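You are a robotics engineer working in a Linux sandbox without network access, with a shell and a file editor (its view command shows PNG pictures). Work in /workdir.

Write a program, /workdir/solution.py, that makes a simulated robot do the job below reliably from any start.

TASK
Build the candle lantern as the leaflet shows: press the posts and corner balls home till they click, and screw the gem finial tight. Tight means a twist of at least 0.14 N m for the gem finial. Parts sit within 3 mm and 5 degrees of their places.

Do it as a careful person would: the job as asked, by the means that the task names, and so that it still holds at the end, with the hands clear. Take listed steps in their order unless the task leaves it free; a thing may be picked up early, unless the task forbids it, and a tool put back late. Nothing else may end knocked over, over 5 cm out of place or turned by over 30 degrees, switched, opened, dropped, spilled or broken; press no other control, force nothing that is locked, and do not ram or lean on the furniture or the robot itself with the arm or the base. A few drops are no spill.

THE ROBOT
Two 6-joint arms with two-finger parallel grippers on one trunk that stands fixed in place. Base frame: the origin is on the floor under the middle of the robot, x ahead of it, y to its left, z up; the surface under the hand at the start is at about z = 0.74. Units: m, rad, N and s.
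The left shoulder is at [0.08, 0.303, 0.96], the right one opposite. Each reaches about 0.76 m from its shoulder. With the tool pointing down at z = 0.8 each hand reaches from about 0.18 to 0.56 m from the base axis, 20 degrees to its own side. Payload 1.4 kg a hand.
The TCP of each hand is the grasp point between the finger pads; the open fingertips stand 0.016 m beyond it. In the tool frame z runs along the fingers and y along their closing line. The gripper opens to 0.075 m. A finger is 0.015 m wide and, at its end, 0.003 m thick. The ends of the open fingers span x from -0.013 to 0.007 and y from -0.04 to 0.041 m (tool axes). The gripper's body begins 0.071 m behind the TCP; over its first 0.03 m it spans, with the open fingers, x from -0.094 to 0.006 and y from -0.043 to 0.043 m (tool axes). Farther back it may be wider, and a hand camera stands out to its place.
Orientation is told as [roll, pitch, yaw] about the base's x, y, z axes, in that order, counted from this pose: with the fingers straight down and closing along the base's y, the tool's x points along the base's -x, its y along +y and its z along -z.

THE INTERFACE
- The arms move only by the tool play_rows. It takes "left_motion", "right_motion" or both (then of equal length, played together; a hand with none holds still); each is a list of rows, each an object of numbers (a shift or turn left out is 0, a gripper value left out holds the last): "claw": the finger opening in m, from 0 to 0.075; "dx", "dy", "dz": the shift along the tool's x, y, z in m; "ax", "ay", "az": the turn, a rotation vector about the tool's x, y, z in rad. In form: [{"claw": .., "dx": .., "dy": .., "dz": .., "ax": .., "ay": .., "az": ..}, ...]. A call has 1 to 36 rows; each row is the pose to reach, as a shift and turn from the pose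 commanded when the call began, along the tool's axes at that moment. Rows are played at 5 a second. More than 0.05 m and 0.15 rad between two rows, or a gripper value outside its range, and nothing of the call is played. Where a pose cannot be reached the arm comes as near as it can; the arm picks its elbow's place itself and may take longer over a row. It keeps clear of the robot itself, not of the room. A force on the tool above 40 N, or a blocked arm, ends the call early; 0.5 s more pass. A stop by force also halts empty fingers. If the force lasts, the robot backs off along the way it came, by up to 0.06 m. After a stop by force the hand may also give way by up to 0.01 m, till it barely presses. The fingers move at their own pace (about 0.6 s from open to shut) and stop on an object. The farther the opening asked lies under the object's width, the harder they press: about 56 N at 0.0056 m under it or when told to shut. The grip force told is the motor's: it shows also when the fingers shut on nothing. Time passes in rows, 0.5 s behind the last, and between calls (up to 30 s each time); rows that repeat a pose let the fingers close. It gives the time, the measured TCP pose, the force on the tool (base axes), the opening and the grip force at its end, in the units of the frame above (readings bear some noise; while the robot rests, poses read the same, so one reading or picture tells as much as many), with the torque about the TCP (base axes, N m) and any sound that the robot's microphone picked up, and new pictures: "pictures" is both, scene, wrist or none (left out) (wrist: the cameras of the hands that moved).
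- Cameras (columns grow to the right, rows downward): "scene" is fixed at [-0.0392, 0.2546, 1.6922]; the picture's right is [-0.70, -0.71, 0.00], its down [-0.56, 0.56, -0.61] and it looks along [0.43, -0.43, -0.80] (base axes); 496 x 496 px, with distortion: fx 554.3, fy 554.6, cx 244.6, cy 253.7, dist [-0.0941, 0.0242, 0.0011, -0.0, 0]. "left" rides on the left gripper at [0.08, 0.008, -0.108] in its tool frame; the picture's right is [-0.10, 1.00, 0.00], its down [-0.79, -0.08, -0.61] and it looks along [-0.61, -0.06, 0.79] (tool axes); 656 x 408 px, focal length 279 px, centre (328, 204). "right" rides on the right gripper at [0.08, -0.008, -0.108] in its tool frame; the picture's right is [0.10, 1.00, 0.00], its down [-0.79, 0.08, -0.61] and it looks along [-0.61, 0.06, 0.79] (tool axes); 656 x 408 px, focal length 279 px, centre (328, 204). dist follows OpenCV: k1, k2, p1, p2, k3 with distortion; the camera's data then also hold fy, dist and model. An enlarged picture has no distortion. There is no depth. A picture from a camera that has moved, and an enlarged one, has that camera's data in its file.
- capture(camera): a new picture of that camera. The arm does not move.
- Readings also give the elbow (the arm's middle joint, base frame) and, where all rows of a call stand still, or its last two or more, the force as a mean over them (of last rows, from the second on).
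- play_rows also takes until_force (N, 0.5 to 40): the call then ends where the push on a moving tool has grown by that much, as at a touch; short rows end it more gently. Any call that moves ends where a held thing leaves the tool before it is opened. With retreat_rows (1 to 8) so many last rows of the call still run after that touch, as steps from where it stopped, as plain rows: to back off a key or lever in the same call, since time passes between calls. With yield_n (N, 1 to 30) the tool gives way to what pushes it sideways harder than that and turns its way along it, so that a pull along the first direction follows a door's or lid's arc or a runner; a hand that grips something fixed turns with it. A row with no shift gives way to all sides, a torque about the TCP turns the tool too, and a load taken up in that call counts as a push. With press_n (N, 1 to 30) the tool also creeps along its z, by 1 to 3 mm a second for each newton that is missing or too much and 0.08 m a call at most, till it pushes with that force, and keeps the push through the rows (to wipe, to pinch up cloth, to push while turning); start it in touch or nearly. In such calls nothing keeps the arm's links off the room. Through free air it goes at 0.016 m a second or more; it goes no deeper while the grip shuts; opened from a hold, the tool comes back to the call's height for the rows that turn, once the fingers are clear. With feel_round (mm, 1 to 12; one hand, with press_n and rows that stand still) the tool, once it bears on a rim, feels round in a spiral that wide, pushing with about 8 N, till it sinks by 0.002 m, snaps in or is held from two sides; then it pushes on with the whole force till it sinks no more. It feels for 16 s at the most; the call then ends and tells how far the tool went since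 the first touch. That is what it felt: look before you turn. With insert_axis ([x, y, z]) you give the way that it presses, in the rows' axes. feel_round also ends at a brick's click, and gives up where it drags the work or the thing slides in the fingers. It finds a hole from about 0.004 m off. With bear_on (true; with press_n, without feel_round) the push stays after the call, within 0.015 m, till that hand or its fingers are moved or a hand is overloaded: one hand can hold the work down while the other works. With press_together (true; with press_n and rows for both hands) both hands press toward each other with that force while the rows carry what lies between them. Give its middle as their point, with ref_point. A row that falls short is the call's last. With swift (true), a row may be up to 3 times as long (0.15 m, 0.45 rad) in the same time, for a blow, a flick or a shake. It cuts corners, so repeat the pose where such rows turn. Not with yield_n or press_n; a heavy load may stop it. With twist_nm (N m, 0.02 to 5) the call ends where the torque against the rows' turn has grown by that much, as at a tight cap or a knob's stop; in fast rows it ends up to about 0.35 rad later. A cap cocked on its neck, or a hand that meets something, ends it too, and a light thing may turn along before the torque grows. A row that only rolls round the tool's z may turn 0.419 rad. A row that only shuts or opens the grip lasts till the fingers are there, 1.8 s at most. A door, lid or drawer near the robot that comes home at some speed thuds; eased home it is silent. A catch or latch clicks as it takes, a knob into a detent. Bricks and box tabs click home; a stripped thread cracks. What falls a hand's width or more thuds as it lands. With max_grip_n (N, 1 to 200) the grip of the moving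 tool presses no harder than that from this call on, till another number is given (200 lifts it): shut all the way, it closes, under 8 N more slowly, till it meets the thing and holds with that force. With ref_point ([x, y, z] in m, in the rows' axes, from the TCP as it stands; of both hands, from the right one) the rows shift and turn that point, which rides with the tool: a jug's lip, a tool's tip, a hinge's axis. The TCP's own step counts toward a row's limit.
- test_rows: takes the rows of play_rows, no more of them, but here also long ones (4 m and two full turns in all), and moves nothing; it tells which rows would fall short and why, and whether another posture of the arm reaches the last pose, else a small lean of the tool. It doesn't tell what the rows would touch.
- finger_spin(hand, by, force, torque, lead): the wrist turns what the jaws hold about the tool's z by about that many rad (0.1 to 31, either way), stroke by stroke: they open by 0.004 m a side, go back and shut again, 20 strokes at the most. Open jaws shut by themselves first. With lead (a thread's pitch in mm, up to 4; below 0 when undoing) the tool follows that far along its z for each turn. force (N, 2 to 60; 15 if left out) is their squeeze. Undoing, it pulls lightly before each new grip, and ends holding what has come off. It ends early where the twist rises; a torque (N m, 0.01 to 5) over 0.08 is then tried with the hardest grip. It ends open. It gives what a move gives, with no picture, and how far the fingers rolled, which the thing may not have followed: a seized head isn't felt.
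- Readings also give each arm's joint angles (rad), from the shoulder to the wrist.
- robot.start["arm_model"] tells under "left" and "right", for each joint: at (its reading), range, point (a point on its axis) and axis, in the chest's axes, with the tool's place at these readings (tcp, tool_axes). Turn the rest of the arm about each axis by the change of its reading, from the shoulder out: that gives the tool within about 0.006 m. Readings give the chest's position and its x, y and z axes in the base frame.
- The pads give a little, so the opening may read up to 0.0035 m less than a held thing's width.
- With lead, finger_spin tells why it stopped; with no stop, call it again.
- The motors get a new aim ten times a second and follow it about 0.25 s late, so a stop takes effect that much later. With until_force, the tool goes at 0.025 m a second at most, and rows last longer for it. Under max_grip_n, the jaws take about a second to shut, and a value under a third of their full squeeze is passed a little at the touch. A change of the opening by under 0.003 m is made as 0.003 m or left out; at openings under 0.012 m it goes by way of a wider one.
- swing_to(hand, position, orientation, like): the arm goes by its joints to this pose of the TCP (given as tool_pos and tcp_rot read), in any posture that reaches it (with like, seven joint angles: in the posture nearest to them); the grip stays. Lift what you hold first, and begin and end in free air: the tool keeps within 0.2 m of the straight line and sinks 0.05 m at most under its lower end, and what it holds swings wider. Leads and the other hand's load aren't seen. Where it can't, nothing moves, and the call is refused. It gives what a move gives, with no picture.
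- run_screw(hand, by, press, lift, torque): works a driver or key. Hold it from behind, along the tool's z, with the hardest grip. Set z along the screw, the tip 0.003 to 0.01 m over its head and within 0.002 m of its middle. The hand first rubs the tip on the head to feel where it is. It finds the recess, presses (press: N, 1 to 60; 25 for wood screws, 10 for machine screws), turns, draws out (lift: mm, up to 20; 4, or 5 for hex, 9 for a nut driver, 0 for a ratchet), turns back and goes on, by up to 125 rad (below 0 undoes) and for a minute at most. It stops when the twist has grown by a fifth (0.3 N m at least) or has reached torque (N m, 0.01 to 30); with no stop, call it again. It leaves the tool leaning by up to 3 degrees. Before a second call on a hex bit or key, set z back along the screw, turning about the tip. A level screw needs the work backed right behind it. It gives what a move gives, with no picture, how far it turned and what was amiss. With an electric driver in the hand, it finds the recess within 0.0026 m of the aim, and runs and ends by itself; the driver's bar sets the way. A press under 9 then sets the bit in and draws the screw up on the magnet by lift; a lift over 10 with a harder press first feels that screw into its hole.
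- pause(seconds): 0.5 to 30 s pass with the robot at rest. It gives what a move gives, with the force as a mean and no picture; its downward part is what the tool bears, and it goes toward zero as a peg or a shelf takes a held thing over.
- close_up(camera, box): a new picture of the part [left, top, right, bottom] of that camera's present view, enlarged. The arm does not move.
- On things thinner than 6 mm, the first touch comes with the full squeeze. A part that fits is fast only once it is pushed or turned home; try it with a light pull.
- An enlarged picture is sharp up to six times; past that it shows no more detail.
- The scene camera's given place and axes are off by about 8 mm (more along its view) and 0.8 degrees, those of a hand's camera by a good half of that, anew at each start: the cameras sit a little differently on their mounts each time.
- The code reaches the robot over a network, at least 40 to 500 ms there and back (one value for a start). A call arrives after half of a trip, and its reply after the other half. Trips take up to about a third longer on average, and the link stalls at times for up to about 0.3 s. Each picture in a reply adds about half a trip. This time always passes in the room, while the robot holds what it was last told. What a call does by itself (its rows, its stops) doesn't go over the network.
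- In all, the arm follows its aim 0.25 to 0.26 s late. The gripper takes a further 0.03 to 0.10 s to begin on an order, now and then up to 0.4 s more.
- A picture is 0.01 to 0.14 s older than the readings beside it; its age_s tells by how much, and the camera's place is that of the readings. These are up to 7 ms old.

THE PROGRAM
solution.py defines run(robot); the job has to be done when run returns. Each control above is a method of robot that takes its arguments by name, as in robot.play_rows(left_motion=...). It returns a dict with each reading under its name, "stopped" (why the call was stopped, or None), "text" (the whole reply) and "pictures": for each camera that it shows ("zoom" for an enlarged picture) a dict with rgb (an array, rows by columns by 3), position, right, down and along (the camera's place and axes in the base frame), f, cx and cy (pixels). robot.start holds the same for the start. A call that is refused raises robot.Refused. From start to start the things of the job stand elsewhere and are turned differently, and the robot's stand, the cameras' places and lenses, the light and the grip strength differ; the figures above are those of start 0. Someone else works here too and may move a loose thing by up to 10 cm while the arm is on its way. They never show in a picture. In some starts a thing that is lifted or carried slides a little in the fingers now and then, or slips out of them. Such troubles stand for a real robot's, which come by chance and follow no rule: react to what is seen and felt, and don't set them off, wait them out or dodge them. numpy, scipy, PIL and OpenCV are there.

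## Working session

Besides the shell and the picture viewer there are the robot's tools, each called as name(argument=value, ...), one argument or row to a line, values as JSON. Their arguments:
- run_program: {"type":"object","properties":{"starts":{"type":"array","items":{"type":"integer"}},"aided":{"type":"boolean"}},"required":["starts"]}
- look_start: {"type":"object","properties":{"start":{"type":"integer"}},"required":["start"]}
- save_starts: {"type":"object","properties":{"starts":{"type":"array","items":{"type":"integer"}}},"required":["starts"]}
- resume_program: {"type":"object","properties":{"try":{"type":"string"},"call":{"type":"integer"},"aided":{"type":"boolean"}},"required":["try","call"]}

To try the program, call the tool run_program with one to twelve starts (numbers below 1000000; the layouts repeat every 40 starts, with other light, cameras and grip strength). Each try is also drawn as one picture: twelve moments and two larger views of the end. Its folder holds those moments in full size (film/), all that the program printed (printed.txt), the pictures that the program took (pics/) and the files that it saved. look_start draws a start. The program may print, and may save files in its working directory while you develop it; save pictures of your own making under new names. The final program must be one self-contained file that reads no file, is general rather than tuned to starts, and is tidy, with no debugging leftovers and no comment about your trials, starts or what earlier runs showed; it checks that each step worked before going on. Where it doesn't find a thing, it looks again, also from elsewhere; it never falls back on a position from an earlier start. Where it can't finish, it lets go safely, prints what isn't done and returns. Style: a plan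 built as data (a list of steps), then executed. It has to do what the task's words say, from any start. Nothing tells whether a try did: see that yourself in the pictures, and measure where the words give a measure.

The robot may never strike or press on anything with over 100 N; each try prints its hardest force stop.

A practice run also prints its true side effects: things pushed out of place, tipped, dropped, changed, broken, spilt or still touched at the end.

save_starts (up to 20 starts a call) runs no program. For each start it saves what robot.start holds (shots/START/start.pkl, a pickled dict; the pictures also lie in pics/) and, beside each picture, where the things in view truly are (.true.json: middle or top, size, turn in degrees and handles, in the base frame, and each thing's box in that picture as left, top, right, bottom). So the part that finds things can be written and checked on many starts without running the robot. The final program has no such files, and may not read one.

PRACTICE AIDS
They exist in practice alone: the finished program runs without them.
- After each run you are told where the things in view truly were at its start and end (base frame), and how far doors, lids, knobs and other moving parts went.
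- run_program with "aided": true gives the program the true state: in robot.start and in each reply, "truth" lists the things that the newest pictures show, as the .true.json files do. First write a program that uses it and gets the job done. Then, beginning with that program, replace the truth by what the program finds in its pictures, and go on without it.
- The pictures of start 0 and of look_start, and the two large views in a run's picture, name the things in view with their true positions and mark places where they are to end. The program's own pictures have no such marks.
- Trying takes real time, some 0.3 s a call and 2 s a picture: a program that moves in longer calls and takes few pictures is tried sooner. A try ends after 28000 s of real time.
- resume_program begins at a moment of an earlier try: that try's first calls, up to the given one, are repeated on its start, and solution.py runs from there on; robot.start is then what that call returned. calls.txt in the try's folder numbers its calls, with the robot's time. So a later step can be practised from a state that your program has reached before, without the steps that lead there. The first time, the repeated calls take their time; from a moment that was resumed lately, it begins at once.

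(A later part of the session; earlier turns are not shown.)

```bash
cd /workdir && W=220 dev/lg.sh 30 5 368 386; grep -c SHORT runs/030_start*/log.txt; sed -n 264,332p src/k_skills.py
```

```text
368 pl l 4 [ 6.4 0.45 13.96 0.04 0.04 -0.02] F[-0. -1. 1.] T[0.07 0.01 0.03] w17.1 
369 pl l 13 [-0.11 0.61 -2.78 -0.18 -0.09 0. ] F[-2. -0. -2.] T[-0.08 0.01 -0.02] w17.1 
369 DOWN [ 1.59 0.26 2.14 -0.51 -0.19 -0.18]
370 pl l 1 [0.84 0.15 5.76 0.19 0.09 0.06] F[-3. 6. 2.] T[ 0.03 -0.01 0. ] w17.1 
371 pl l 13 [ 0.71 0.83 -2.31 0.09 -0.2 0.05] F[-2. 2. 1.] T[-0.02 -0.02 -0.02] w17.1 
371 DOWN [ 2.42 0.06 1.63 -0.85 -0.08 -0.25]
372 m l post 4 True sup 0.66 seen 0.61 surp 1 moved [ 0.1 -0.2 -0.5 -0.1 -0.1 -0. ] z2.0
373 m l plinth True sup 0.75 seen 0.12 surp 1 moved [ 0.5 0.5 0.3 0. -0. 0. ] z1.4
374 m r plinth True sup 0.87 seen 0.45 surp 0 moved [ 0.1 0.1 -0. 0. -0. -0. ] z2.6
375 m r post 4 True sup 0.82 seen 0.39 surp 0 moved [-0.1 0.2 0. 0.1 0. -0. ] z3.3
375 IN [ 1.31 -0.13 1.23 -0.81 0.07 -0.26]
376 pl l 2 [0. 0. 0. 0. 0. 0.] F[-1. 1. 0.] T[-0.01 0.03 0.04] w25.1 
377 pl l 7 [-14.32 -0.62 -55.05 0.18 -0.67 0.16] F[ 3. -6. -1.] T[ 0.08 0.07 -0.04] w25.1 
378 m l plinth True sup 0.83 seen 0.14 surp 2 moved [ 0.3 0.5 1. -0.1 -0. 0. ] z1.7
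379 m l post 4 True sup 0.74 seen 0.71 surp 3 moved [ 1.9 -0.8 0.4 -0.1 -0.2 0. ] z2.7
380 m r plinth True sup 0.85 seen 0.45 surp 0 moved [ 0. -0.4 -0.1 0. 0. -0. ] z2.6
381 m r post 4 True sup 0.81 seen 0.78 surp 7 moved [-0.7 0.6 1.4 0.1 0.2 -0.1] z3.3
381 SEATED [True, True] [ 1.07 -0.14 1.89 -0.04 -0.03 -0.05]
382 pl l 30 [ 544.16 144.74 -397.51 -31.38 11.95 -120.61] F[-2. 6. -2.] T[-0.04 -0.01 -0.05] w25.1 
382 SHORT left hand out of reach, approached as far as the arm can: row 3 (row 3: the arm would meet the other arm; short by 0.024 m and 0.017 rad)
382 TROUBLE near right post : the left arm did not arrive (None)
383 pl l 34 [ 581.38 159.9 -397.17 -34.67 13.93 -120.21] F[-1. 4. -2.] T[-0.01 -0.01 -0.03] w25.1 
383 SHORT left hand out of reach, approached as far as the arm can: row 1 (row 1: the arm would meet the other arm; short by 0.018 m and 0.017 rad)
383 TROUBLE near right post : the left arm did not arrive (None)
384 pl l 36 [ 581.3 161.39 -397.33 -34.68 14.04 -120.12] F[-0. 4. -1.] T[-0.04 -0.02 -0.05] w25.1 
384 SHORT left hand out of reach, approached as far as the arm can: row 1 (row 1: the arm would meet the other arm; short by 0.019 m and 0.017 rad)
384 TROUBLE near right post : the left arm did not arrive (None)
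385 pl l 36 [ 581.46 161.64 -397.32 -34.68 14.04 -120.12] F[-2. 3. -0.] T[-0.07 -0.03 0. ] w25.1 
385 SHORT left hand out of reach, approached as far as the arm can: row 1 (row 1: the arm would meet the other arm; short by 0.018 m and 0.017 rad)
385 TROUBLE near right post : the left arm did not arrive (None)
386 pl l 32 [ 581.59 161.67 -397.28 -34.68 14.04 -120.12] F[-0. 3. -1.] T[-0.04 -0.02 -0.05] w25.1 
386 SHORT left hand out of reach, approached as far as the arm can: row 1 (row 1: the arm would meet the other arm; short by 0.018 m and 0.017 rad)
386 TROUBLE near right post : the left arm did not arrive (None)
runs/030_start0/log.txt:0
runs/030_start11/log.txt:0
runs/030_start12/log.txt:0
runs/030_start13/log.txt:0
runs/030_start15/log.txt:0
runs/030_start17/log.txt:0
runs/030_start18/log.txt:0
runs/030_start19/log.txt:0
runs/030_start5/log.txt:12
runs/030_start7/log.txt:0
            self.put_down(arm, ways if down < NEVER else None)
        return True


# ---------------------------------------------------------------------------
# Putting the lantern together
# ---------------------------------------------------------------------------

THREAD, PITCH = 6 * MM, 1 * MM      # of the stud that takes the finial
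DOUBT = 1.0 * MM                    # beyond this, one camera does not tell well enough how a part stands to its seat
TWIST = 0.17                        # N m; tight is 0.14


class Builder(Handler):
    def __init__(self, robot):
        super().__init__(robot)
        self.seated, self.clicked, self.targets, self.bearing, self.resisted = {}, set(), [], 4.0, False

    def watch(self, fitting):
        """Has the free hand's camera look on from the side; tells whether it has newly come to do so."""
        arm, part, entry = fitting.arm, fitting.part, fitting.part.kind.entry
        if fitting.watched:
            return False
        fitting.watched = True
        viewer = self.other(arm)
        points = np.vstack([moved(fitting.tool(height) @ part.T, skin(part.kind)[:8]) for height in (entry + 6 * MM, entry / 2)])
        rooms = [self.room(viewer, other_at=fitting.tool(height)) for height in (entry + HOVER, 0)]
        facing = part.pose()[:3, 1] if part.kind.deep else unit(arm.pose()[:3, 1] * (1, 1, 0))
        for T in lookouts(rooms, viewer, points, facing, (arm.shape, arm.pose()), self.rng):
            if viewer.reaches([T]):
                self.travel(viewer, T, None if viewer.opening < 20 * MM else 14 * MM)
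                self.aim = arm.chain, arm.pose()
                if arm.reaches([fitting.tool(entry / 2), fitting.tool(-4 * MM)]):
                    fitting.viewers.append(viewer)
                    return True
        self.park(viewer)
        return False

    def survey(self, fitting):
        """Looks how the held part stands to its seat; tells whether the seat is still there."""
        mate, seen = fitting.mate, []
        self.check_hold(fitting.arm)
        for viewer in fitting.viewers:
            seen.append(self.look(viewer, [mate], *([guide] for guide in fitting.guides))[mate])
            if viewer is not fitting.arm:
                self.check_hold(fitting.arm, viewer)
        return any(seen) or False not in seen

    def line_up(self, fitting, step, aside):
        """Brings the part just over its seat, by eye."""
        arm, within = fitting.arm, 0.7 * step.within / MM
        for attempt in range(4):
            there = self.survey(fitting)
            if not (there and fitting.doubt() < DOUBT) and self.watch(fitting):
                there = self.survey(fitting)
            if not there:
                arm.glide(raised(arm.pose(), 0.02))
                self.lose(fitting.mate.root())
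            miss = fitting.miss() - np.r_[aside, step.kind.entry, 0, 0, 0]
            log("ALIGN", miss / U, "doubt %.2f" % (fitting.doubt() / MM))
            if fitting.doubt() > 2 * DOUBT:
                raise Trouble(f"no camera shows the seat for the {fitting.part.name}")
            if np.linalg.norm(miss[:2]) > 20 * MM:
                raise Trouble(f"the seat for the {fitting.part.name} has moved")
            if attempt and np.linalg.norm(miss[:2]) < step.within and np.linalg.norm(miss[3:]) < 1.2 * DEG:
                return
            self.steer(arm, fitting.tool(step.kind.entry + 6 * MM, aside), fitting.point(), (within, within, 4), 5 * MM, 9 * MM)
        if np.linalg.norm(fitting.miss()[3:]) > 3 * DEG or np.linalg.norm(fitting.miss()[:2] - aside) > 3 * step.within:
            raise Trouble(f"the arm does not bring the {fitting.part.name} into line with its seat")
```

```bash
cd /workdir && cat src/g_arm.py src/h_room.py
```

```text
# ---------------------------------------------------------------------------
# An arm: its readings, its true pose as far as it is known, and its motions
# ---------------------------------------------------------------------------

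ROW_KEYS = ("dx", "dy", "dz", "ax", "ay", "az")
WIDEST = 75 * MM
LIGHT_GRIP, FULL_GRIP = 10, 200
LINK_MASSES = (1.2, 0.8, 0.45, 0.4, 0.4)
STIFFNESS = np.array([80, 80, 80, 10, 10, 10])   # of the joints, N m per rad
WOBBLE = 0.0025
# Mean and deviation of the errors between readings and truth.
JOINT_ERRORS = np.vstack([
    [(0, WOBBLE)] * 6,                                                # what the terms below leave over
    [(0, 0.03)] * 6,                                                  # zero offsets
    [(0, 0), (0.004, 0.002), (0.004, 0.002), (0.014, 0.006), (0.014, 0.006), (0, 0)],  # give under weight
    [(0, 0), (0.002, 0.003), (0.002, 0.003), (0.002, 0.003), (0.002, 0.003), (0, 0)],  # play
    [(0, 0.005)] * 12])                                               # eccentricity
FRAME_ERRORS = np.vstack([
    [(0, 0.003)] * 3, [(0, 0.008), (-0.014, 0.008), (0, 0.008)],      # the arm's foot
    [(0, 0.002)] * 3, [(0, 0.001)] * 3])                              # link lengths, hand


class Trouble(Exception):
    """A step did not go as planned."""


def last_short_row(reply):
    """The number of the last row that the arm fell short of, or would; 0 if there is none."""
    rows = re.search(r"(?:fall short|the arm can): rows? ([\d, ]+)", reply["text"])
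    return max(map(int, re.findall(r"\d+", rows[1]))) if rows else 0


class Camera(Body):
    def __init__(self, arm):
        super().__init__(arm.belief, name=arm.name)
        first = arm.robot.start["pictures"][arm.name]
        self.lens, self.level = Lens(first), np.percentile(np.mean(first["rgb"], 2), 75)
        self.mount = inv(arm.read) @ self.lens.read_pose
        self.put(arm, self.mount, spread(4 * MM, 0.45 * DEG))

    def covers(self, tools, points):
        """Whether each point shows beside the fingers, for each tool pose."""
        views = np.linalg.inv(tools @ self.T)
        spots = points @ views[:, :3, :3].transpose(0, 2, 1) + views[:, None, :3, 3]
        across, down, ahead = np.moveaxis(spots, -1, 0)
        return self.lens.shows(spots, 30) & (down < np.maximum(-0.16 * ahead, 1.1 * np.abs(across) - 0.3 * ahead))

    def shoot(self, points=None, most=6.0):
        """A picture, enlarged around points of the room if any are given."""
        zoom, robot = 1, self.parent.robot
        if points is not None:
            pixels = self.lens.project(moved(inv(self.pose()), points))
            size = np.array([self.lens.width, self.lens.height])
            low, high = np.clip(pixels.min(0), 0, size), np.clip(pixels.max(0), 0, size)
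            zoom = min(most, (size / (high - low + 16)).min())
        if zoom > 1.1:
            corner = np.clip((low + high - size / zoom) / 2, 0, size - size / zoom)
            data = robot.close_up(camera=self.name, box=np.r_[corner, corner + size / zoom].tolist())["pictures"]["zoom"]
        else:
            data = robot.capture(camera=self.name)["pictures"][self.name]
        picture = Picture(data, self.level)
        self.parent.sense(picture.read_pose @ inv(self.mount))
        return picture


class Arm:
    kind = None

    def __init__(self, robot, belief, name):
        self.robot, self.belief, self.name = robot, belief, name
        self.chain = Chain(robot.start["arm_model"][name], np.array(robot.start["chest position"]))
        errors = np.vstack([JOINT_ERRORS, FRAME_ERRORS])
        self.errors, self.slot = errors[:, 0], belief.add(self, np.diag(errors[:, 1] ** 2))
        self.read = self.rest = read_pose(robot.start, name)
        self.q, self.known = self.chain.solve(self.read)[0], None
        self.camera = Camera(self)
        self.held, self.clicked = None, False
        self.hear(robot.start)

    @property
    def shape(self):
        return hand_shape(max(0, round(self.opening / MM * 10)))

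    def truly(self, q):
        """The true tool pose at joint readings q, and its Jacobian by the errors."""
        points, axes, T = self.chain.frames(q)
        centres = np.vstack([(points[1:4] + points[2:5]) / 2, points[4] + np.outer([0.03, 0.09], T[:3, 2])])
        moments = np.cross(centres[None] - points[:, None], -9.81 * UP) * np.array(LINK_MASSES)[:, None]
        load = (np.triu(np.einsum("jki,ji->jk", moments, axes), -1)).sum(1)
        terms = np.hstack([np.diag(t) for t in (np.ones(6), np.ones(6), load, np.tanh(load / 0.1), np.sin(q), np.cos(q))])
        points, axes, T = self.chain.frames(q + terms @ self.errors[:len(JOINT_ERRORS)])
        shifts = np.hstack([unit(points[2:5] - points[1:4]).T, T[:3, :3]])
        frame = np.hstack([carry(pose(self.chain.base), T), np.vstack([shifts, 0 * shifts])])
        joints = np.vstack([np.cross(axes, T[:3, 3] - points).T, axes.T])
        return nudged(T, frame @ self.errors[len(JOINT_ERRORS):]), np.hstack([joints @ terms, frame])

    def pose(self):
        self.known = self.known or self.truly(self.q)
        return self.known[0]

    def jacobian(self):
        self.pose()
        J = self.belief.jacobian()
        J[:, self.slot] = self.known[1]
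        return J

    def absorb(self, step):
        self.errors, self.known = self.errors + step, None

    def joints_for(self, T):
        """The joint readings at which the tool truly is at T, and their room to the limits."""
        read = T
        for _ in range(3):
            q = self.chain.solve(read)[0]
            read = nudged(self.chain.tool(q), gap(T, self.truly(q)[0]))
        return self.chain.solve(read)

    def posture(self):
        """The joint angles that a flawless arm would have with its tool where this one's truly is."""
        return self.chain.solve(self.pose())[0]

    def spheres(self, claw=None):
        """Spheres in the tool frame that cover the hand and its load."""
        spheres = hand_spheres(round((self.opening if claw is None else claw) / MM))
        load = moved(self.held.T, skin(self.held.kind)) if self.held else np.zeros((0, 3))
        return np.vstack([spheres, np.c_[load, np.zeros(len(load))]])

    def obstacle(self, T):
        """For the tool at T: the hand's shape with its load, its pose, and spheres along the arm."""
        joints = self.chain.frames(self.chain.solve(T)[0])[0]
        limbs = np.vstack([np.linspace(a, b, 7) for a, b in zip(joints[1:4], joints[2:5])])
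        hull = Shape().add(hand_hull(round(self.opening / MM)), np.eye(4))
        return hull.add(self.held.shape, self.held.T) if self.held else hull, T, limbs

    def sense(self, read):
        q = self.chain.solve(read)[0]
        way = np.linalg.norm(q - self.q)
        keep = math.exp(-way / 0.35 - 0.08 * min(1, way / 0.01))
        wobble = slice(self.slot.start, self.slot.start + 6)
        self.belief.restate(wobble, keep * np.eye(len(self.belief.cov))[wobble], np.eye(6) * (1 - keep ** 2) * WOBBLE ** 2)
        self.errors[:6] *= keep
        self.read, self.q, self.known = read, q, None

    def hear(self, reply):
        self.sense(read_pose(reply, self.name))
        self.opening, self.reply = reply[self.name + "_opening"], reply
        self.force = np.array(reply[self.name + "_force"])
        self.clicked |= bool(re.search("snap|click", str(reply.get("heard"))))
        return reply

    def rows(self, reads, claw=None):
        rows, vector = [], np.zeros(3)
        for read in reads:
            step = inv(self.rest) @ read
            short = turn_of(step[:3, :3])
            vector = min(short, short - 2 * math.pi * unit(short), key=lambda way: np.linalg.norm(way - vector))
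            rows.append(dict(zip(ROW_KEYS, np.r_[step[:3, 3], vector].tolist())))
            if claw is not None:
                rows[-1]["claw"] = float(np.clip(claw, 0, WIDEST))
        return rows

    def play(self, reads, claw=None, touching=False, **options):
        """Plays poses, given as they would be read, until a call is stopped. Rows count from rest, the pose that the
        arm takes when nothing holds it back; so in free air each call makes up for the error of the one before."""
        reads = [T for start, end in itertools.pairwise([self.rest, *reads]) for T in between(start, end, 0.045, 0.14)]
        for first in range(0, len(reads), 36):
            batch = reads[first:first + 36]
            reply = self.hear(self.robot.play_rows(**{self.name + "_motion": self.rows(batch, claw)}, **options))
            self.rest = batch[-1] if touching and not reply["stopped"] and last_short_row(reply) < len(batch) else self.read
            if reply["stopped"]:
                return reply["stopped"]

    def reaches(self, poses):
        """Whether the robot agrees to take the tool to these poses, as far as its own body goes."""
        joints = [self.joints_for(T)[0] for T in poses]
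        way = np.linspace(self.q, joints[0], 3 + int(np.abs(joints[0] - self.q).max() / 0.35))[1:-1]
        rows = self.rows(self.chain.tool(np.vstack([way, joints])))
        return last_short_row(self.robot.test_rows(**{self.name + "_motion": rows})) <= len(way)

    def swing(self, corners, claw=None, pace=1.0):
        """Goes through joint postures, easing in and out."""
        corners = np.vstack([self.q, corners])
        fine = np.vstack([np.linspace(a, b, 40) for a, b in zip(corners, corners[1:])])
        reads = self.chain.tool(fine)
        shifts = np.linalg.norm(np.diff(reads[:, :3, 3], axis=0), axis=1) / 0.036
        turns = Rotation.from_matrix(reads[1:, :3, :3] @ reads[:-1, :3, :3].transpose(0, 2, 1)).magnitude() / 0.125
        way = np.r_[0, np.cumsum(np.maximum(shifts, turns) / pace)]
        speeds = np.r_[0.5, np.ones(max(0, math.ceil(way[-1] - 1.25))), 0.5, 0.25]
        marks = np.cumsum(speeds) / speeds.sum() * way[-1]
        return self.play(self.chain.tool(np.array([np.interp(marks, way, joint) for joint in fine.T]).T), claw)

    def glide(self, T, stride=12 * MM, via=(), touching=False):
        """Takes the tool in straight lines to where it truly is at T."""
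        way = [on for start, end in itertools.pairwise([self.pose(), *via, T]) for on in between(start, end, stride, 0.1)]
        return self.play(self.chain.tool(np.array([self.joints_for(on)[0] for on in way])), touching=touching)

    def grip(self, claw, force=FULL_GRIP):
        return self.play([self.rest] * 2, claw, touching=True, max_grip_n=force)

    def bearing(self, q, force, point):
        """The pose to command so that the tool, kept at posture q, pushes straight down at one of its own points."""
        tool = self.chain.tool(q)
        lever = carry(tool, tool @ pose(point))[:3] @ self.chain.jacobian(q)
        return self.chain.tool(q - force * lever[2] / STIFFNESS)

    def give(self, point):
        """How far one of the tool's own points yields upwards, in m per N."""
        return moved(self.read, point)[2] - moved(self.bearing(self.q, 1.0, point), point)[2]

    def press(self, force, point):
        """Pushes straight down and eases off again."""
        shares = np.r_[np.linspace(0.15, 1, 7), 1, 1, 0.7, 0.4, 0.15, 0.05]
        return self.play([self.bearing(self.q, force * share, point) for share in shares], touching=True)

    def swivel(self, angle, stride, force, point, twist):
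        """Turns about the vertical through one of the tool's own points while pushing down on it. Tells whether the
        twist was reached, and how far the tool turned."""
        start, count = self.pose(), math.ceil(abs(angle) / stride)
        tools = [swivelled(angle * (k + 1) / count, moved(start, point)) @ start for k in range(count)]
        stopped = self.play([self.bearing(self.joints_for(T)[0], force, point) for T in tools], touching=True, twist_nm=twist)
        turned = angle / 2 + yaw_of(yawed(-angle / 2) @ self.pose() @ inv(start))
        if not stopped:
            self.play([self.read])
        return "torque" in (stopped or ""), turned


# ---------------------------------------------------------------------------
# Clearance and paths
# ---------------------------------------------------------------------------

CELL = 2.5 * MM
GRID_CORNER, GRID_SIZE = np.array([-0.15, -0.95]), np.array([420, 760])
MARGINS = np.array([0, 1, 2, 4, 6, 8, 12, 18, 24])
STAND = Shape().solid(box_corners((-80, 152), (-442, 442), (740, 862)))
STAND_AND_MARGIN = Shape().solid(box_corners((-90, 163), (-453, 453), (740, 875)))
NEVER = 1e6


@functools.lru_cache(maxsize=None)
def hand_spheres(opening):
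    """Spheres (x, y, z, radius) in the tool frame that cover the hand at an opening in whole mm."""
    spheres = []
    for z in (16, 13, 10, 7, 3, -3, -11, -20, -28, -35, -48):
        back, inner, outer = (np.interp(-z, -FINGER[:, 0], FINGER[:, k]) for k in (1, 2, 3))
        for x in np.linspace(back, 7, min(7, 2 + int((7 - back) / 12))):
            faces = (inner, outer) if x in (back, 7) else (outer,)
            spheres += [(x, side * (opening / 2 + y), z, 0) for side in (1, -1) for y in faces]
    half = max(46, opening / 2 + 24) - 14
    spheres += [(x, y, -68, 18) for x in np.linspace(-82, -8, 4) for y in np.linspace(-half, half, 4)]
    spheres += [(-52, 0, -100, 40), (-44, 0, -135, 34), (-44, 0, -170, 36), (-44, 0, -200, 36)]
    spheres += [(0, 0, -130, 10), (25, 0, -125, 10), (50, 0, -120, 10), (84, 0, -112, 24)]
    return np.array(spheres) * MM


@functools.lru_cache(maxsize=None)
def skin(kind):
    """Points on a part's outside."""
    corners = kind.corners[ConvexHull(kind.corners).vertices]
    points = np.array([a + (b - a) * k / 6 for a, b in itertools.combinations(corners, 2) for k in range(1, 6)])
    points = points[np.abs(kind.shape.distance(points)) < MM]
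    return np.vstack([corners, points[np.unique(np.round(points / (16 * MM)), axis=0, return_index=True)[1]]])


class Room:
    """Height maps of the given (shape, pose) pairs on the table, widened by each of the margins. other is the
    second arm; shunned are (chain, tool pose) pairs that have not worked; leeway is added to every clearance."""

    def __init__(self, things, other=None, shunned=()):
        self.other, self.shunned, self.leeway = other, shunned, 0
        heights = np.full(GRID_SIZE, TABLE, np.float32)
        for shape, T in things + [(STAND_AND_MARGIN, np.eye(4))]:
            for planes, corners in zip(shape.solids, shape.corners):
                self.paint(heights, planes @ inv(T), moved(T, corners))
        maps = [heights]
        for grow in np.diff(MARGINS):
            maps.append(cv2.dilate(maps[-1], cv2.getStructuringElement(cv2.MORPH_ELLIPSE, (2 * grow + 1,) * 2)))
        self.maps = np.stack(maps, -1).reshape(-1, len(maps))

    @staticmethod
    def paint(heights, planes, corners):
        low, high = (np.clip((bound[:2] - GRID_CORNER) / CELL + pad, 0, GRID_SIZE).astype(int)
                     for bound, pad in ((corners.min(0), -1), (corners.max(0), 3)))
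        cells = np.stack(np.mgrid[low[0]:high[0], low[1]:high[1]], -1) * CELL + GRID_CORNER
        rise = np.where(np.abs(planes[:, 2]) < 1e-4, 1e-4, planes[:, 2])
        bounds = -(cells @ planes[:, :2].T + planes[:, 3] - 0.4 * CELL * np.linalg.norm(planes[:, :2], axis=1)) / rise
        top = np.where(rise > 0, bounds, corners[:, 2].max()).min(-1)
        bottom = np.where(rise < 0, bounds, corners[:, 2].min()).max(-1)
        patch = heights[low[0]:high[0], low[1]:high[1]]
        patch[:] = np.maximum(patch, np.where(top >= bottom, top, 0))

    def heights(self, points):
        cells = np.clip(np.rint((points[..., :2] - GRID_CORNER) / CELL), 0, GRID_SIZE - 1).astype(np.int32)
        return self.maps[cells[..., 0] * GRID_SIZE[1] + cells[..., 1]]

    def clearance(self, chain, q, spheres):
        """The least distance of the arm, with these spheres in its tool frame, to anything, at each posture."""
        joints, _, T = chain.frames(q)
        limbs = joints[:, 3:4] + (joints[:, 2:3] - joints[:, 3:4]) * np.array([0, 0.2, 0.4, 0.6])[:, None]
        points = np.concatenate([spheres[:, :3] @ T[:, :3, :3].transpose(0, 2, 1) + T[:, None, :3, 3], limbs], 1)
        radii = np.r_[spheres[:, 3], [38 * MM] * 4]
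        free = np.minimum(points[..., 2:].astype(np.float32) - self.heights(points), (MARGINS + 0.4) * CELL).max(-1)
        bulky, upper = np.flatnonzero(spheres[:, 3]), unit(joints[:, 2:3] - joints[:, 1:2])
        out = points[:, bulky] - joints[:, 1:2]
        aside = out - upper * np.clip((out * upper).sum(-1, keepdims=True), 0, chain.upper)
        own = np.minimum(np.linalg.norm(aside, axis=-1) - 42 * MM, np.linalg.norm(points[:, bulky] - chain.base, axis=-1) - 60 * MM)
        free[:, bulky] = np.minimum(free[:, bulky], own)
        if self.other:
            shape, place, limbs = self.other
            near = np.linalg.norm(T[:, :3, 3] - place[:3, 3], axis=1) < 0.55
            there = points[near].reshape(-1, 3)
            apart = np.minimum(shape.distance(moved(inv(place), there)),
                               np.linalg.norm(there[:, None] - limbs, axis=-1).min(1) - 42 * MM)
            free[near] = np.minimum(free[near], apart.reshape(-1, len(radii)))
        return (free - radii).min(1) + self.leeway

    def costs(self, chain, tools, spheres, lifts=(), least=0.3 * MM):
        """How awkward each tool pose is, if it must also be reached when shifted by each of the lifts."""
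        shape, tools = tools.shape[:-2], tools.reshape(-1, 4, 4)
        q, room = chain.solve(tools)
        for lift in lifts:
            room = np.minimum(room, chain.solve(lift(tools))[1] + 0.035)
        costs = np.full(len(tools), NEVER)
        reached = np.flatnonzero((room > 0.07) & (tools[:, 2, 3] - 0.12 * tools[:, 2, 2] > TABLE + 0.05))
        for batch in np.array_split(reached, 1 + len(reached) // 500):
            if len(batch):
                free = self.clearance(chain, q[batch], spheres)
                costs[batch] = np.where(free > least, 4 * MM / (np.abs(free) + MM) + 0.02 / room[batch] ** 2
                                        + 0.1 * q[batch, 4] ** 2, NEVER)
        return (costs + sum(3 * likeness(tools, T) for owner, T in self.shunned if owner is chain)).reshape(shape)

    def blind(self, eyes, targets):
        """Whether something stands in the view from each eye to its target."""
        points = eyes[..., None, :] + (targets - eyes)[..., None, :] * np.linspace(0.1, 0.7, 10)[:, None]
        return (self.heights(points)[..., 1] > points[..., 2]).any(-1)

    def risk(self, chain, a, b, spheres, ends):
        """What it costs that the joint motion from a to b comes near things. The ends of the whole way are given as
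        (tool position, clearance): close to them, less is asked."""
        q = np.linspace(a, b, 3 + int(np.abs(b - a).max() / 0.025))
        at, free = chain.tool(q)[:, :3, 3], self.clearance(chain, q, spheres)
        wanted, needed = (np.minimum(most, np.min([there + slope * np.linalg.norm(at - end, axis=1) for end, there in ends],
                                                  axis=0) - 1.5 * MM) for slope, most in ((0.2, 19 * MM), (0.01, 6 * MM)))
        return NEVER if (free < needed).any() else 200 * max(0, (wanted - free).max())

    def path(self, chain, start, goal, spheres, rng):
        """Postures that lead from start to goal, found on a small road map whose edges are checked on demand."""
        nodes = np.array([start, goal])
        tools = chain.tool(nodes)
        ends = list(zip(tools[:, :3, 3], self.clearance(chain, nodes, spheres)))
        if not self.risk(chain, start, goal, spheres, ends):
            return [goal]
        for T, q in zip(tools, nodes):
            inward = unit((chain.base - T[:3, 3]) * [1, 1, 0])
            above = [raised(T, h) for h in (0.02, 0.04, 0.07, 0.1, 0.14, 0.18, 0.23)] + [backed(d)(T) for d in (0.015, 0.04, 0.08)]
            above += [nudged(T, np.r_[UP * rng.uniform(0.02, 0.3) + inward * rng.uniform(-0.07, 0.15) + rng.normal(0, 0.025, 3),
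                                      np.cross(UP, inward) * rng.uniform(0, 0.5)]) for _ in range(24)]
            above += [nudged(backed(0.03)(T), rng.normal(0, [0.035] * 3 + [0.1] * 3)) for _ in range(8)]
            postures, room = chain.solve(np.array(above))
            nodes = np.vstack([nodes, postures[room > 0.03], [[q[0], 0.1, 1.3, 1.1, 0, 0], [q[0], 0.1, 1.4, 1.3, 0, q[5]]]])
        nodes = np.vstack([nodes[:2], nodes[2:][self.clearance(chain, nodes[2:], spheres) > 0]])
        at = chain.tool(nodes)[:, :3, 3]
        lengths = np.linalg.norm(at[:, None] - at, axis=-1) + 0.15 * np.linalg.norm(nodes[:, None] - nodes, axis=-1) + 0.04
        checked = np.eye(len(nodes), dtype=bool)
        while True:
            usable = lengths if checked.sum() < len(nodes) + 400 else np.where(checked, lengths, NEVER)
            distance, before = dijkstra(usable, indices=0, return_predecessors=True)
            if distance[1] > NEVER / 2:
                return None
            route = [1]
            while route[0]:
                route.insert(0, before[route[0]])
            edge = next((edge for edge in zip(route, route[1:]) if not checked[edge]), None)
            if edge is None:
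                return list(nodes[route[1:]])
            lengths[edge] += self.risk(chain, *nodes[list(edge)], spheres, ends)
            checked[edge] = True
```

```bash
cd /workdir && cat src/i_station.py
```

```text
# ---------------------------------------------------------------------------
# The work station: getting about, looking and searching
# ---------------------------------------------------------------------------

KIT = {"plinth": PLINTH, "rack": FULL_RACK, "frame": FRAME, "roof": ROOF, "cup": CUP, "candle": CANDLE, "finial": FINIAL,
       **{f"ball {n}": BALL for n in (1, 2, 3, 4)}, "tray": TRAY, **{f"post {n}": POST for n in (1, 2, 3, 4)},
       "mirror": MIRROR, **{f"pane {n}": PANE for n in (1, 2, 3)}}
LEAFLET = Shape().solid([(x, y, z) for y in (-900, 900) for x, z in ((155, 0), (293, 260), (400, 0), (400, 260))])
UNSEEN = Shape().solid(box_corners((160, 700), (-900, 900), (740, 880))).add(LEAFLET, pose((0.33, 0, TABLE)))
TABLE_SPOTS = np.array(list(itertools.product(np.arange(0.13, 0.66, 0.02), np.arange(-0.8, 0.7, 0.02), (TABLE + 0.015,))))
ON_TABLE = spread(np.array([2.5, 2.5, 0.1]) * MM, np.array([0.05, 0.05, 2.5]) * DEG)
PUSHED = spread(np.array([20, 20, 1]) * MM, np.array([0.4, 0.4, 12]) * DEG)
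LOOSE = spread(2.5 * MM, 3 * DEG)
IN_SEAT = spread(0.4 * MM, 1.2 * DEG)
SURE = {FULL_RACK: 0.46, RACK: 0.45, TRAY: 0.5, BALL: 0.45, PLINTH: 0.52, FINIAL: 0.52}

# What is left of a body that is no longer seen: where it was, and what may still stand there.
Trace = collections.namedtuple("Trace", "parent middle ghosts")
# One way to do a thing: what it costs, the arm, the tool poses that it takes, and what else belongs to it.
Choice = collections.namedtuple("Choice", "cost arm tools details")


def edgewise(camera, body, shift, angle):
    """A pane that is seen edge-on tells little of how it lies in its own plane: a spread of this much in that plane.
    For all else, none."""
    T = body.pose()
    flat = body.kind in (MIRROR, PANE) and abs(unit(T[:3, 3] - camera.pose()[:3, 3]) @ T[:3, 1]) < 0.25
    return flat * both(T) @ spread(shift * (X + Z), angle * Y) @ both(T).T


class Station:
    def __init__(self, robot):
        self.robot, self.belief, self.rng = robot, Belief(), np.random.default_rng(0)
        self.arms = [Arm(robot, self.belief, name) for name in ("right", "left")]
        self.bodies = {name: Body(self.belief, kind, name) for name, kind in KIT.items()}
        self.plinth, self.rack, self.stocked = self.bodies["plinth"], self.bodies["rack"], False
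        self.lost, self.aim, self.shunned = {}, None, []
        self.front = math.inf   # the table is known to reach this near to the robot
        for arm in self.arms:
            arm.grip(14 * MM)
            self.look(arm, [arm])

    def other(self, arm):
        return self.arms[arm is self.arms[0]]

    def located(self):
        return [body for body in self.bodies.values() if body.root().parent]

    def missing(self):
        return [body for body in self.bodies.values() if not body.parent]

    def holder(self):
        return next((arm for arm in self.arms if arm.held), None)

    def lose(self, body, why="is not where it should be"):
        """Gives up where a body is; it will be searched for around there."""
        ghosts = [(thing.shape, thing.pose()) for thing in self.located() if body in thing.line()]
        T, parent, body.parent = body.pose(), body.parent, None
        middle = moved(T, body.kind.middle)
        if parent in self.arms:
            parent.held, parent, ghosts, body.T = None, None, [], T
        self.lost[body] = Trace(parent, middle, ghosts)
        raise Trouble(f"the {body.name} {why}")

    # Getting about

    def room(self, arm=None, without=(), other_at=None):
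        """What stands on the table; for a given arm also the other arm, where it is or with its tool at a pose."""
        things = [(body.shape, body.pose()) for body in self.located()
                  if body not in without and body.root().parent is self.belief]
        things += [ghost for trace in self.lost.values() for ghost in trace.ghosts]
        things.append((LEAFLET, pose(self.rack.T[:3, 3])) if self.rack.parent else (UNSEEN, np.eye(4)))
        other = arm and self.other(arm)
        return Room(things, other and other.obstacle(other.pose() if other_at is None else other_at), self.shunned)

    def travel(self, arm, T, claw=None):
        """Takes the tool to T along a free path."""
        self.aim = arm.chain, T
        room = self.room(arm)
        early = claw if room.clearance(arm.chain, arm.posture()[None], arm.spheres(claw))[0] > 0 else None
        paths = (room.path(arm.chain, arm.posture(), arm.chain.solve(T)[0], arm.spheres(early), self.rng) for _ in range(3))
        path = next(filter(None, paths), None)
        if path is None:
            raise Trouble(f"the {arm.name} arm finds no free way")
        stopped = arm.swing([arm.joints_for(arm.chain.tool(q))[0] for q in path], early)
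        if stopped or np.linalg.norm(gap(T, arm.pose())[:3]) > 15 * MM:
            raise Trouble(f"the {arm.name} arm did not arrive ({stopped})")
        if claw != early:
            arm.grip(claw)

    def park(self, arm):
        side = np.sign(arm.chain.base[1])
        T = tool_pose((0.23, 0.54 * side, 1.0), 0.9 * side)
        if np.linalg.norm(gap(T, arm.pose())[:3]) > 0.05:
            self.travel(arm, T)

    def choose(self, choices, tries=30):
        """The cheapest choice that the robot agrees to, if any; a refusal also counts against the choices like it."""
        choices = [choice for choice in choices if choice.cost < NEVER]
        costs, ends = np.array([choice.cost for choice in choices]), np.array([choice.tools[-1] for choice in choices])
        for _ in range(min(tries, len(choices))):
            best = costs.argmin()
            _, arm, tools, _ = choices[best]
            if not self.other(arm).held:
                self.park(self.other(arm))
            if arm.reaches(tools):
                return choices[best]
            costs += 2 * likeness(ends, tools[-1]) * [choice.arm is arm for choice in choices]
            costs[best] = math.inf

    # Looking

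    def screens(self, camera, body, T=None):
        """All that may stand between a camera and a body."""
        eye = camera.pose()[:3, 3]
        middle, radius = (body.pose()[:3, 3], 0.05) if body in self.arms else (
            moved(body.pose() if T is None else T, body.kind.middle), body.kind.radius)
        screens = [(arm.shape, arm.pose(), (0.8 if arm.camera is camera else 2) * MM)
                   for arm in self.arms if arm is not body and np.linalg.norm(arm.pose()[:3, 3] - eye) < 0.45]
        screens.append((STAND, np.eye(4), 0))
        for thing in self.located():
            centre = moved(thing.pose(), thing.kind.middle)
            nearest = eye + (middle - eye) * np.clip((centre - eye) @ (middle - eye) / np.sum((middle - eye) ** 2), 0, 1)
            if thing is not body and np.linalg.norm(centre - nearest) < radius + thing.kind.radius and thing.kind is not TRAY:
                screens.append((thing.shape, thing.pose(), -MM if thing is getattr(body, "parent", None) else 0.6 * MM))
        return screens

    def learn(self, camera, body, fit):
        """Takes a fit into the belief; a body that is not where it was thought to be has shifted."""
        if body.kind is BALL and fit.T[:3, 2] @ body.pose()[:3, 2] < 0.97:
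            body.T = pose(body.T[:3, 3], (inv(body.parent.pose()) @ fit.T)[:3, :3])
            body.loosen(spread(0, 10 * DEG))
        sight = fit.T[:3, 3] - camera.pose()[:3, 3]
        bias = spread(0.1 * MM, 0.15 * DEG) + block_diag(0.004 ** 2 * np.outer(sight, sight), np.zeros((3, 3)))
        soften = np.linalg.inv(np.eye(6) + fit.info @ (bias + edgewise(camera, body, 2 * MM, 2 * DEG)))
        info, pull = soften @ fit.info, soften @ (fit.info @ gap(fit.T, body.pose()) + fit.pull)
        for looser in (1, 4, 25, 0):
            H, cov = self.belief.relation(body, camera)
            weighed = np.linalg.solve(np.eye(6) + info @ cov, pull)
            fit.surprise = weighed @ cov @ weighed
            if fit.surprise < 22 or not looser or body in self.arms:
                break
            for shifted in {body, body.root()}:
                shifted.loosen(looser * shifted.play)
        self.belief.update(H, info, pull)

    def measure(self, camera, picture, body, strict=False):
        """Fits a body to the picture near where it is expected. None if it is out of sight, else whether it is there."""
        cov, screens = 3 * self.belief.relation(body, camera)[1] + spread(0.5 * MM, 0.5 * DEG), self.screens(camera, body)
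        play = np.zeros((6, 6))
        for link in {body, body.root()} if body not in self.arms else ():
            outer = carry(link.pose(), body.pose()) @ both(link.parent.pose())
            play += outer @ link.play @ outer.T
        sure = SURE.get(body.kind, 0.56)
        stiffness = edgewise(camera, body, 0.4 / MM, 0.6 / DEG)
        near, far = (np.linalg.inv(np.linalg.inv(cov + more * play) + stiffness) for more in (1, 12))
        fit = fit_part(picture, camera.pose(), body, body.pose(), near, screens)
        if fit.support < sure + 0.1 and fit.seen > 0.12:
            farther = fit_part(picture, camera.pose(), body, body.pose(), far, screens)
            fit = farther if farther.support > max(sure, fit.support + 0.08) else fit
        self.fit = fit  #dev
        if fit.seen < (0.4 if strict and fit.support < 0.7 else 0.22 if body.kind in (MIRROR, PANE) else 0.12):
            return None
        there = bool(fit.support > sure - (0 if strict else 0.12))
        if there:
            self.learn(camera, body, fit)
        return there

    def look(self, arm, *groups, strict=False):
        """One close picture for each group of bodies; tells for each body what measure does."""
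        seen = {}
        for group in groups:
            points = [moved(body.pose(), np.vstack(body.shape.corners[:2] + body.shape.corners[4:6] if body in self.arms
                                                   else body.shape.corners)) for body in group]
            picture = arm.camera.shoot(np.vstack(points), 4.5)
            for body in group:
                seen[body] = self.measure(arm.camera, picture, body, strict)
        return seen

    # Searching

    def vacant(self, spots):
        """Whether a thing that is still missing could lie at each spot."""
        free = np.all((spots[:, :2] > TABLE_SPOTS[0, :2]) & (spots[:, :2] < TABLE_SPOTS[-1, :2]), axis=1)
        for body in self.located():
            if body.parent is self.belief and body.kind not in (RACK, TRAY):
                free &= np.linalg.norm(spots - moved(body.T, body.kind.middle), axis=1) > 0.6 * body.kind.radius
        return free & (LEAFLET.distance(spots - self.rack.T[:3, 3]) > 0 if self.rack.parent else True)

    def underlying(self, spots):
        """Whether the tray of the loose parts could have its middle at each spot."""
        parts = [body.T[:2, 3] for body in self.located() if body.parent is self.belief and body.kind not in FLAT]
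        return np.linalg.norm(spots[:, :2] - np.mean(parts or [(0, 0)], axis=0), axis=1) < 0.15 * (len(parts) > 3)

    def examine(self, camera, wide, body, guess):
        """The best fit of a missing body to a close picture of a place, over all the ways that it can lie."""
        kind, middle = body.kind, moved(guess, body.kind.middle)
        picture, guesses = wide, [guess]
        if kind.radius < 0.12:
            picture = camera.shoot(middle + 1.2 * kind.radius * np.vstack([np.eye(3), -np.eye(3)]))
            near = sightings(picture, camera.pose(), kind, kind.rests,
                             lambda spots: np.linalg.norm(spots - middle, axis=1) < 8 * MM + 0.25 * kind.radius)
            guesses = [T for _, T in near[:2 * len(kind.rests)]] or guesses
        J = camera.jacobian()[3:5]
        askew, sight = math.sqrt(np.trace(J @ self.belief.cov @ J.T)), middle - camera.pose()[:3, 3]
        lean = math.hypot(askew, (0.5 if kind in FLAT else 9) * DEG)
        cov = spread(2 * MM + 0.02 * kind.radius, (lean, lean, 6 * DEG))
        cov[:3, :3] += np.outer(sight, sight) * (0.02 ** 2 + askew ** 2)
        screens = self.screens(camera, body, guess)
        fits = [(fit_part(picture, camera.pose(), body, T, cov, screens, 2), T) for T in guesses]
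        fit, T = max(fits, key=lambda entry: entry[0].evidence)
        T = min([T] + [T @ echo for echo in kind.echoes], key=lambda place: np.linalg.norm(gap(fit.T, place)[:3]))
        self.picture, self.fit = picture, fit  #dev
        fit.colour = picture.share(kind.tint, picture.project(moved(inv(camera.pose()) @ fit.T, kind.core)))
        return fit, T, picture

    def identify(self, camera, wide, bodies, rests):
        """Looks in a picture for missing bodies of one kind."""
        kind = bodies[0].kind
        allowed = self.underlying if kind is TRAY else self.vacant
        for score, guess in sightings(wide, camera.pose(), kind, kind.rests[:rests], allowed)[:len(bodies) + 3]:
            middle = moved(guess, kind.middle)[None]
            hidden = any(shape.hides(moved(inv(T), camera.pose()[:3, 3]), moved(inv(T), middle), 2 * MM)[0]
                         for shape, T, _ in self.screens(camera, bodies[0], guess)) and kind.radius < 0.12
            if score < 0.3 or hidden or not allowed(middle)[0]:
                continue
            fit, T, picture = self.examine(camera, wide, bodies[0], guess)
            if (fit.support > SURE.get(kind, 0.6) and fit.seen > (0.4 if kind is FULL_RACK else 0.58)
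                    and fit.colour > (0.4 if kind is TRAY else 0.65)):
                body, flat = bodies.pop(0), kind in FLAT
                if self.lost.pop(body, None) and kind is PLINTH:
                    same = min((pose(R=R) for R in QUARTERS), key=lambda quarter: abs(yaw_of(inv(body.T) @ T @ quarter)))
                    T, fit = T @ same, fit_part(picture, camera.pose(), body, fit.T @ same, IN_SEAT, ())
                lean = (0.05 if flat else 8) * DEG
                body.put(self.belief, T, spread((0.05, 0.05, (0.1 if flat else 5) * MM), (lean, lean, 15 * DEG)),
                         ON_TABLE if flat else LOOSE)
                self.learn(camera, body, fit)
                if kind is FULL_RACK:
                    body.kind = RACK
                    for post, hole in zip([post for post in self.missing() if post.kind is POST], POST_HOLES):
                        post.put(body, hole, IN_SEAT)
                if not bodies:
                    return

    def look_again(self, arm, wide, body):
        """A body that seemed gone may be found at its old place from another side, or near it with all that it bears."""
        (body.parent, middle, ghosts), before, camera = self.lost[body], body.T, arm.camera
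        shown = body in self.located() and camera.lens.shows(moved(inv(camera.pose()), middle), 40)
        found = shown and self.look(arm, [body], strict=True)[body]
        if shown and not found and len(ghosts) > 1 and body.parent is self.belief:
            whole = functools.reduce(lambda shape, ghost: shape.add(ghost[0], inv(ghosts[0][1]) @ ghost[1]), ghosts, Shape())
            fingers = [(arm.shape, arm.pose(), MM)]
            fit = max((fit_shape([wide], camera.pose(), whole, nudged(before, np.r_[x, y, 0, 0, 0, 0]), PUSHED, fingers)
                       for x, y in itertools.product((-0.05, 0, 0.05), repeat=2)), key=lambda entry: entry.evidence)
            log("WHOLE", fit.support, fit.seen, gap(fit.T, before) / U)
            body.T = nudged(before, gap(fit.T, before) * (1, 1, 0, 0, 0, 1))
            body.loosen(ON_TABLE)
            found = self.look(arm, [body], strict=True)[body]
        if found:
            del self.lost[body]
        else:
            body.parent, body.T = None, before

    def stock_rack(self, camera, picture):
        """The rack's slots hold the panes; the golden one is the mirror."""
        view = inv(camera.pose()) @ self.rack.T
        gold = np.array([picture.share(GOLD, picture.project(moved(view @ slot, PANE.core))) for slot in PANE_SLOTS])
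        self.stocked = np.sort(gold)[-1] > np.sort(gold)[-2] + 0.4
        panes = [body for body in self.bodies.values() if body.kind in (MIRROR, PANE)]
        for pane, slot in zip(panes, np.argsort(-gold)) if self.stocked else ():
            pane.put(self.rack, PANE_SLOTS[slot], spread(np.array([0.5, 2, 0.3]) * MM, np.array([0.2, 2.5, 0.6]) * DEG))

    def find_front(self, arm, picture):
        """Follows the bright table top from the rack towards the robot, as far as this picture shows it."""
        xs = self.rack.T[0, 3] - np.arange(0.14, 0.3, 0.004)
        spots = np.array(list(itertools.product(xs, np.arange(-0.5, 0.4, 0.01), (TABLE,))))
        shown = arm.camera.covers(arm.pose()[None], spots).reshape(len(xs), -1)
        bright = picture.share(TOP, picture.project(moved(inv(arm.camera.pose()), spots))[:, None]).reshape(len(xs), -1)
        top = (bright * shown).sum(1) > np.maximum(7, 0.4 * shown.sum(1))
        self.front = min(self.front, xs[np.argmin(np.r_[top[2:], False]) + 1])

    def settle(self, body):
        """A loose thing rests on the table or on a mat; at a mat's edge it is at least no lower than the table."""
        T = body.pose()
        corners = moved(T, body.kind.corners)
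        ground = Room([(mat.shape, mat.T) for mat in self.located() if mat.kind in (RACK, TRAY)]).heights(corners)[:, 0]
        above = corners[:, 2] - ground.min()
        if body.parent is self.belief and -15 * MM < above.min() < 7 * MM * (np.ptp(ground) < MM):
            H = body.jacobian()[2:3] + np.cross(corners[above.argmin()] - T[:3, 3], UP) @ body.jacobian()[3:]
            info = np.array([[(1.2 * MM) ** -2]])
            self.belief.update(H, info, info[0] * -above.min())

    def viewpoints(self, arm):
        """Tool poses high over the table, and how well each shows each spot of it."""
        side, draw = np.sign(arm.chain.base[1]), self.rng.uniform
        tools = np.array([tool_pose(arm.chain.base * [1, 1, 0] + turn(UP * swing) @ (draw(0.2, 0.42), 0, draw(0.97, 1.05)),
                                    swing + draw(-1.8, 1.8), draw(-0.45, 0.2))
                          for swing in side * draw(-1.2, 1.0, 900)])
        tools = tools[self.room().costs(arm.chain, tools, arm.spheres(), least=18 * MM) < 2][:200]
        distances = np.linalg.norm(TABLE_SPOTS - (tools @ arm.camera.T)[:, None, :3, 3], axis=-1)
        return [(arm, T) for T in tools], arm.camera.covers(tools, TABLE_SPOTS) * np.clip(2.6 - 4.5 * distances, 0, 1)

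    def search(self, wanted):
        """Looks from one place after another till the wanted bodies are found."""
        if not wanted:
            return
        views, shown = zip(*(self.viewpoints(arm) for arm in self.arms if not arm.held))
        views, shown = sum(views, []), np.vstack(shown)
        eyes = np.array([(T @ arm.camera.T)[:3, 3] for arm, T in views])
        chances = 0.1 + np.exp(-np.sum((TABLE_SPOTS - (0.4, -0.12, TABLE)) ** 2 / np.array([0.2, 0.5, 1]) ** 2, axis=1))
        for trace in self.lost.values():
            chances += 30 * np.exp(-np.sum((TABLE_SPOTS - trace.middle)[:, :2] ** 2, axis=1) / 0.13 ** 2)
        for attempt in range(16):
            if all(body.parent for body in wanted):
                return
            best = (shown @ (chances * self.vacant(TABLE_SPOTS))).argmax()
            arm, T = views[best]
            chances *= 1 - 0.75 * shown[best]
            shown[np.linalg.norm(eyes - eyes[best], axis=1) < 0.07] *= 0.4
            if not arm.reaches([T]):
                continue
            self.park(self.other(arm))
            self.travel(arm, T, None if arm.opening < 20 * MM else 14 * MM)
            wide = arm.camera.shoot()
            for body in self.located():
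                if body.kind in FLAT:
                    self.measure(arm.camera, wide, body, strict=True)
            for body in list(self.lost):
                self.look_again(arm, wide, body)
            for kind in dict.fromkeys(body.kind for body in self.missing()):
                bodies = [body for body in self.missing() if body.kind is kind]
                if kind is MIRROR and self.rack.parent and not self.stocked:
                    self.stock_rack(arm.camera, wide)
                elif bodies and (self.rack.parent or kind in (PLINTH, FULL_RACK)) and (self.stocked or kind is not PANE):
                    self.identify(arm.camera, wide, bodies, 1 if kind is FINIAL else None)
            if self.rack.parent:
                self.find_front(arm, wide)
                log("FRONT", self.front / MM, (self.rack.T[0, 3] - self.front) / MM)
        self.bodies = {name: body for name, body in self.bodies.items() if body.parent or body.kind is not TRAY}
        unfound = [body.name for body in wanted if body in self.missing()]
        if unfound:
            raise Trouble("cannot find the " + ", ".join(unfound))
```

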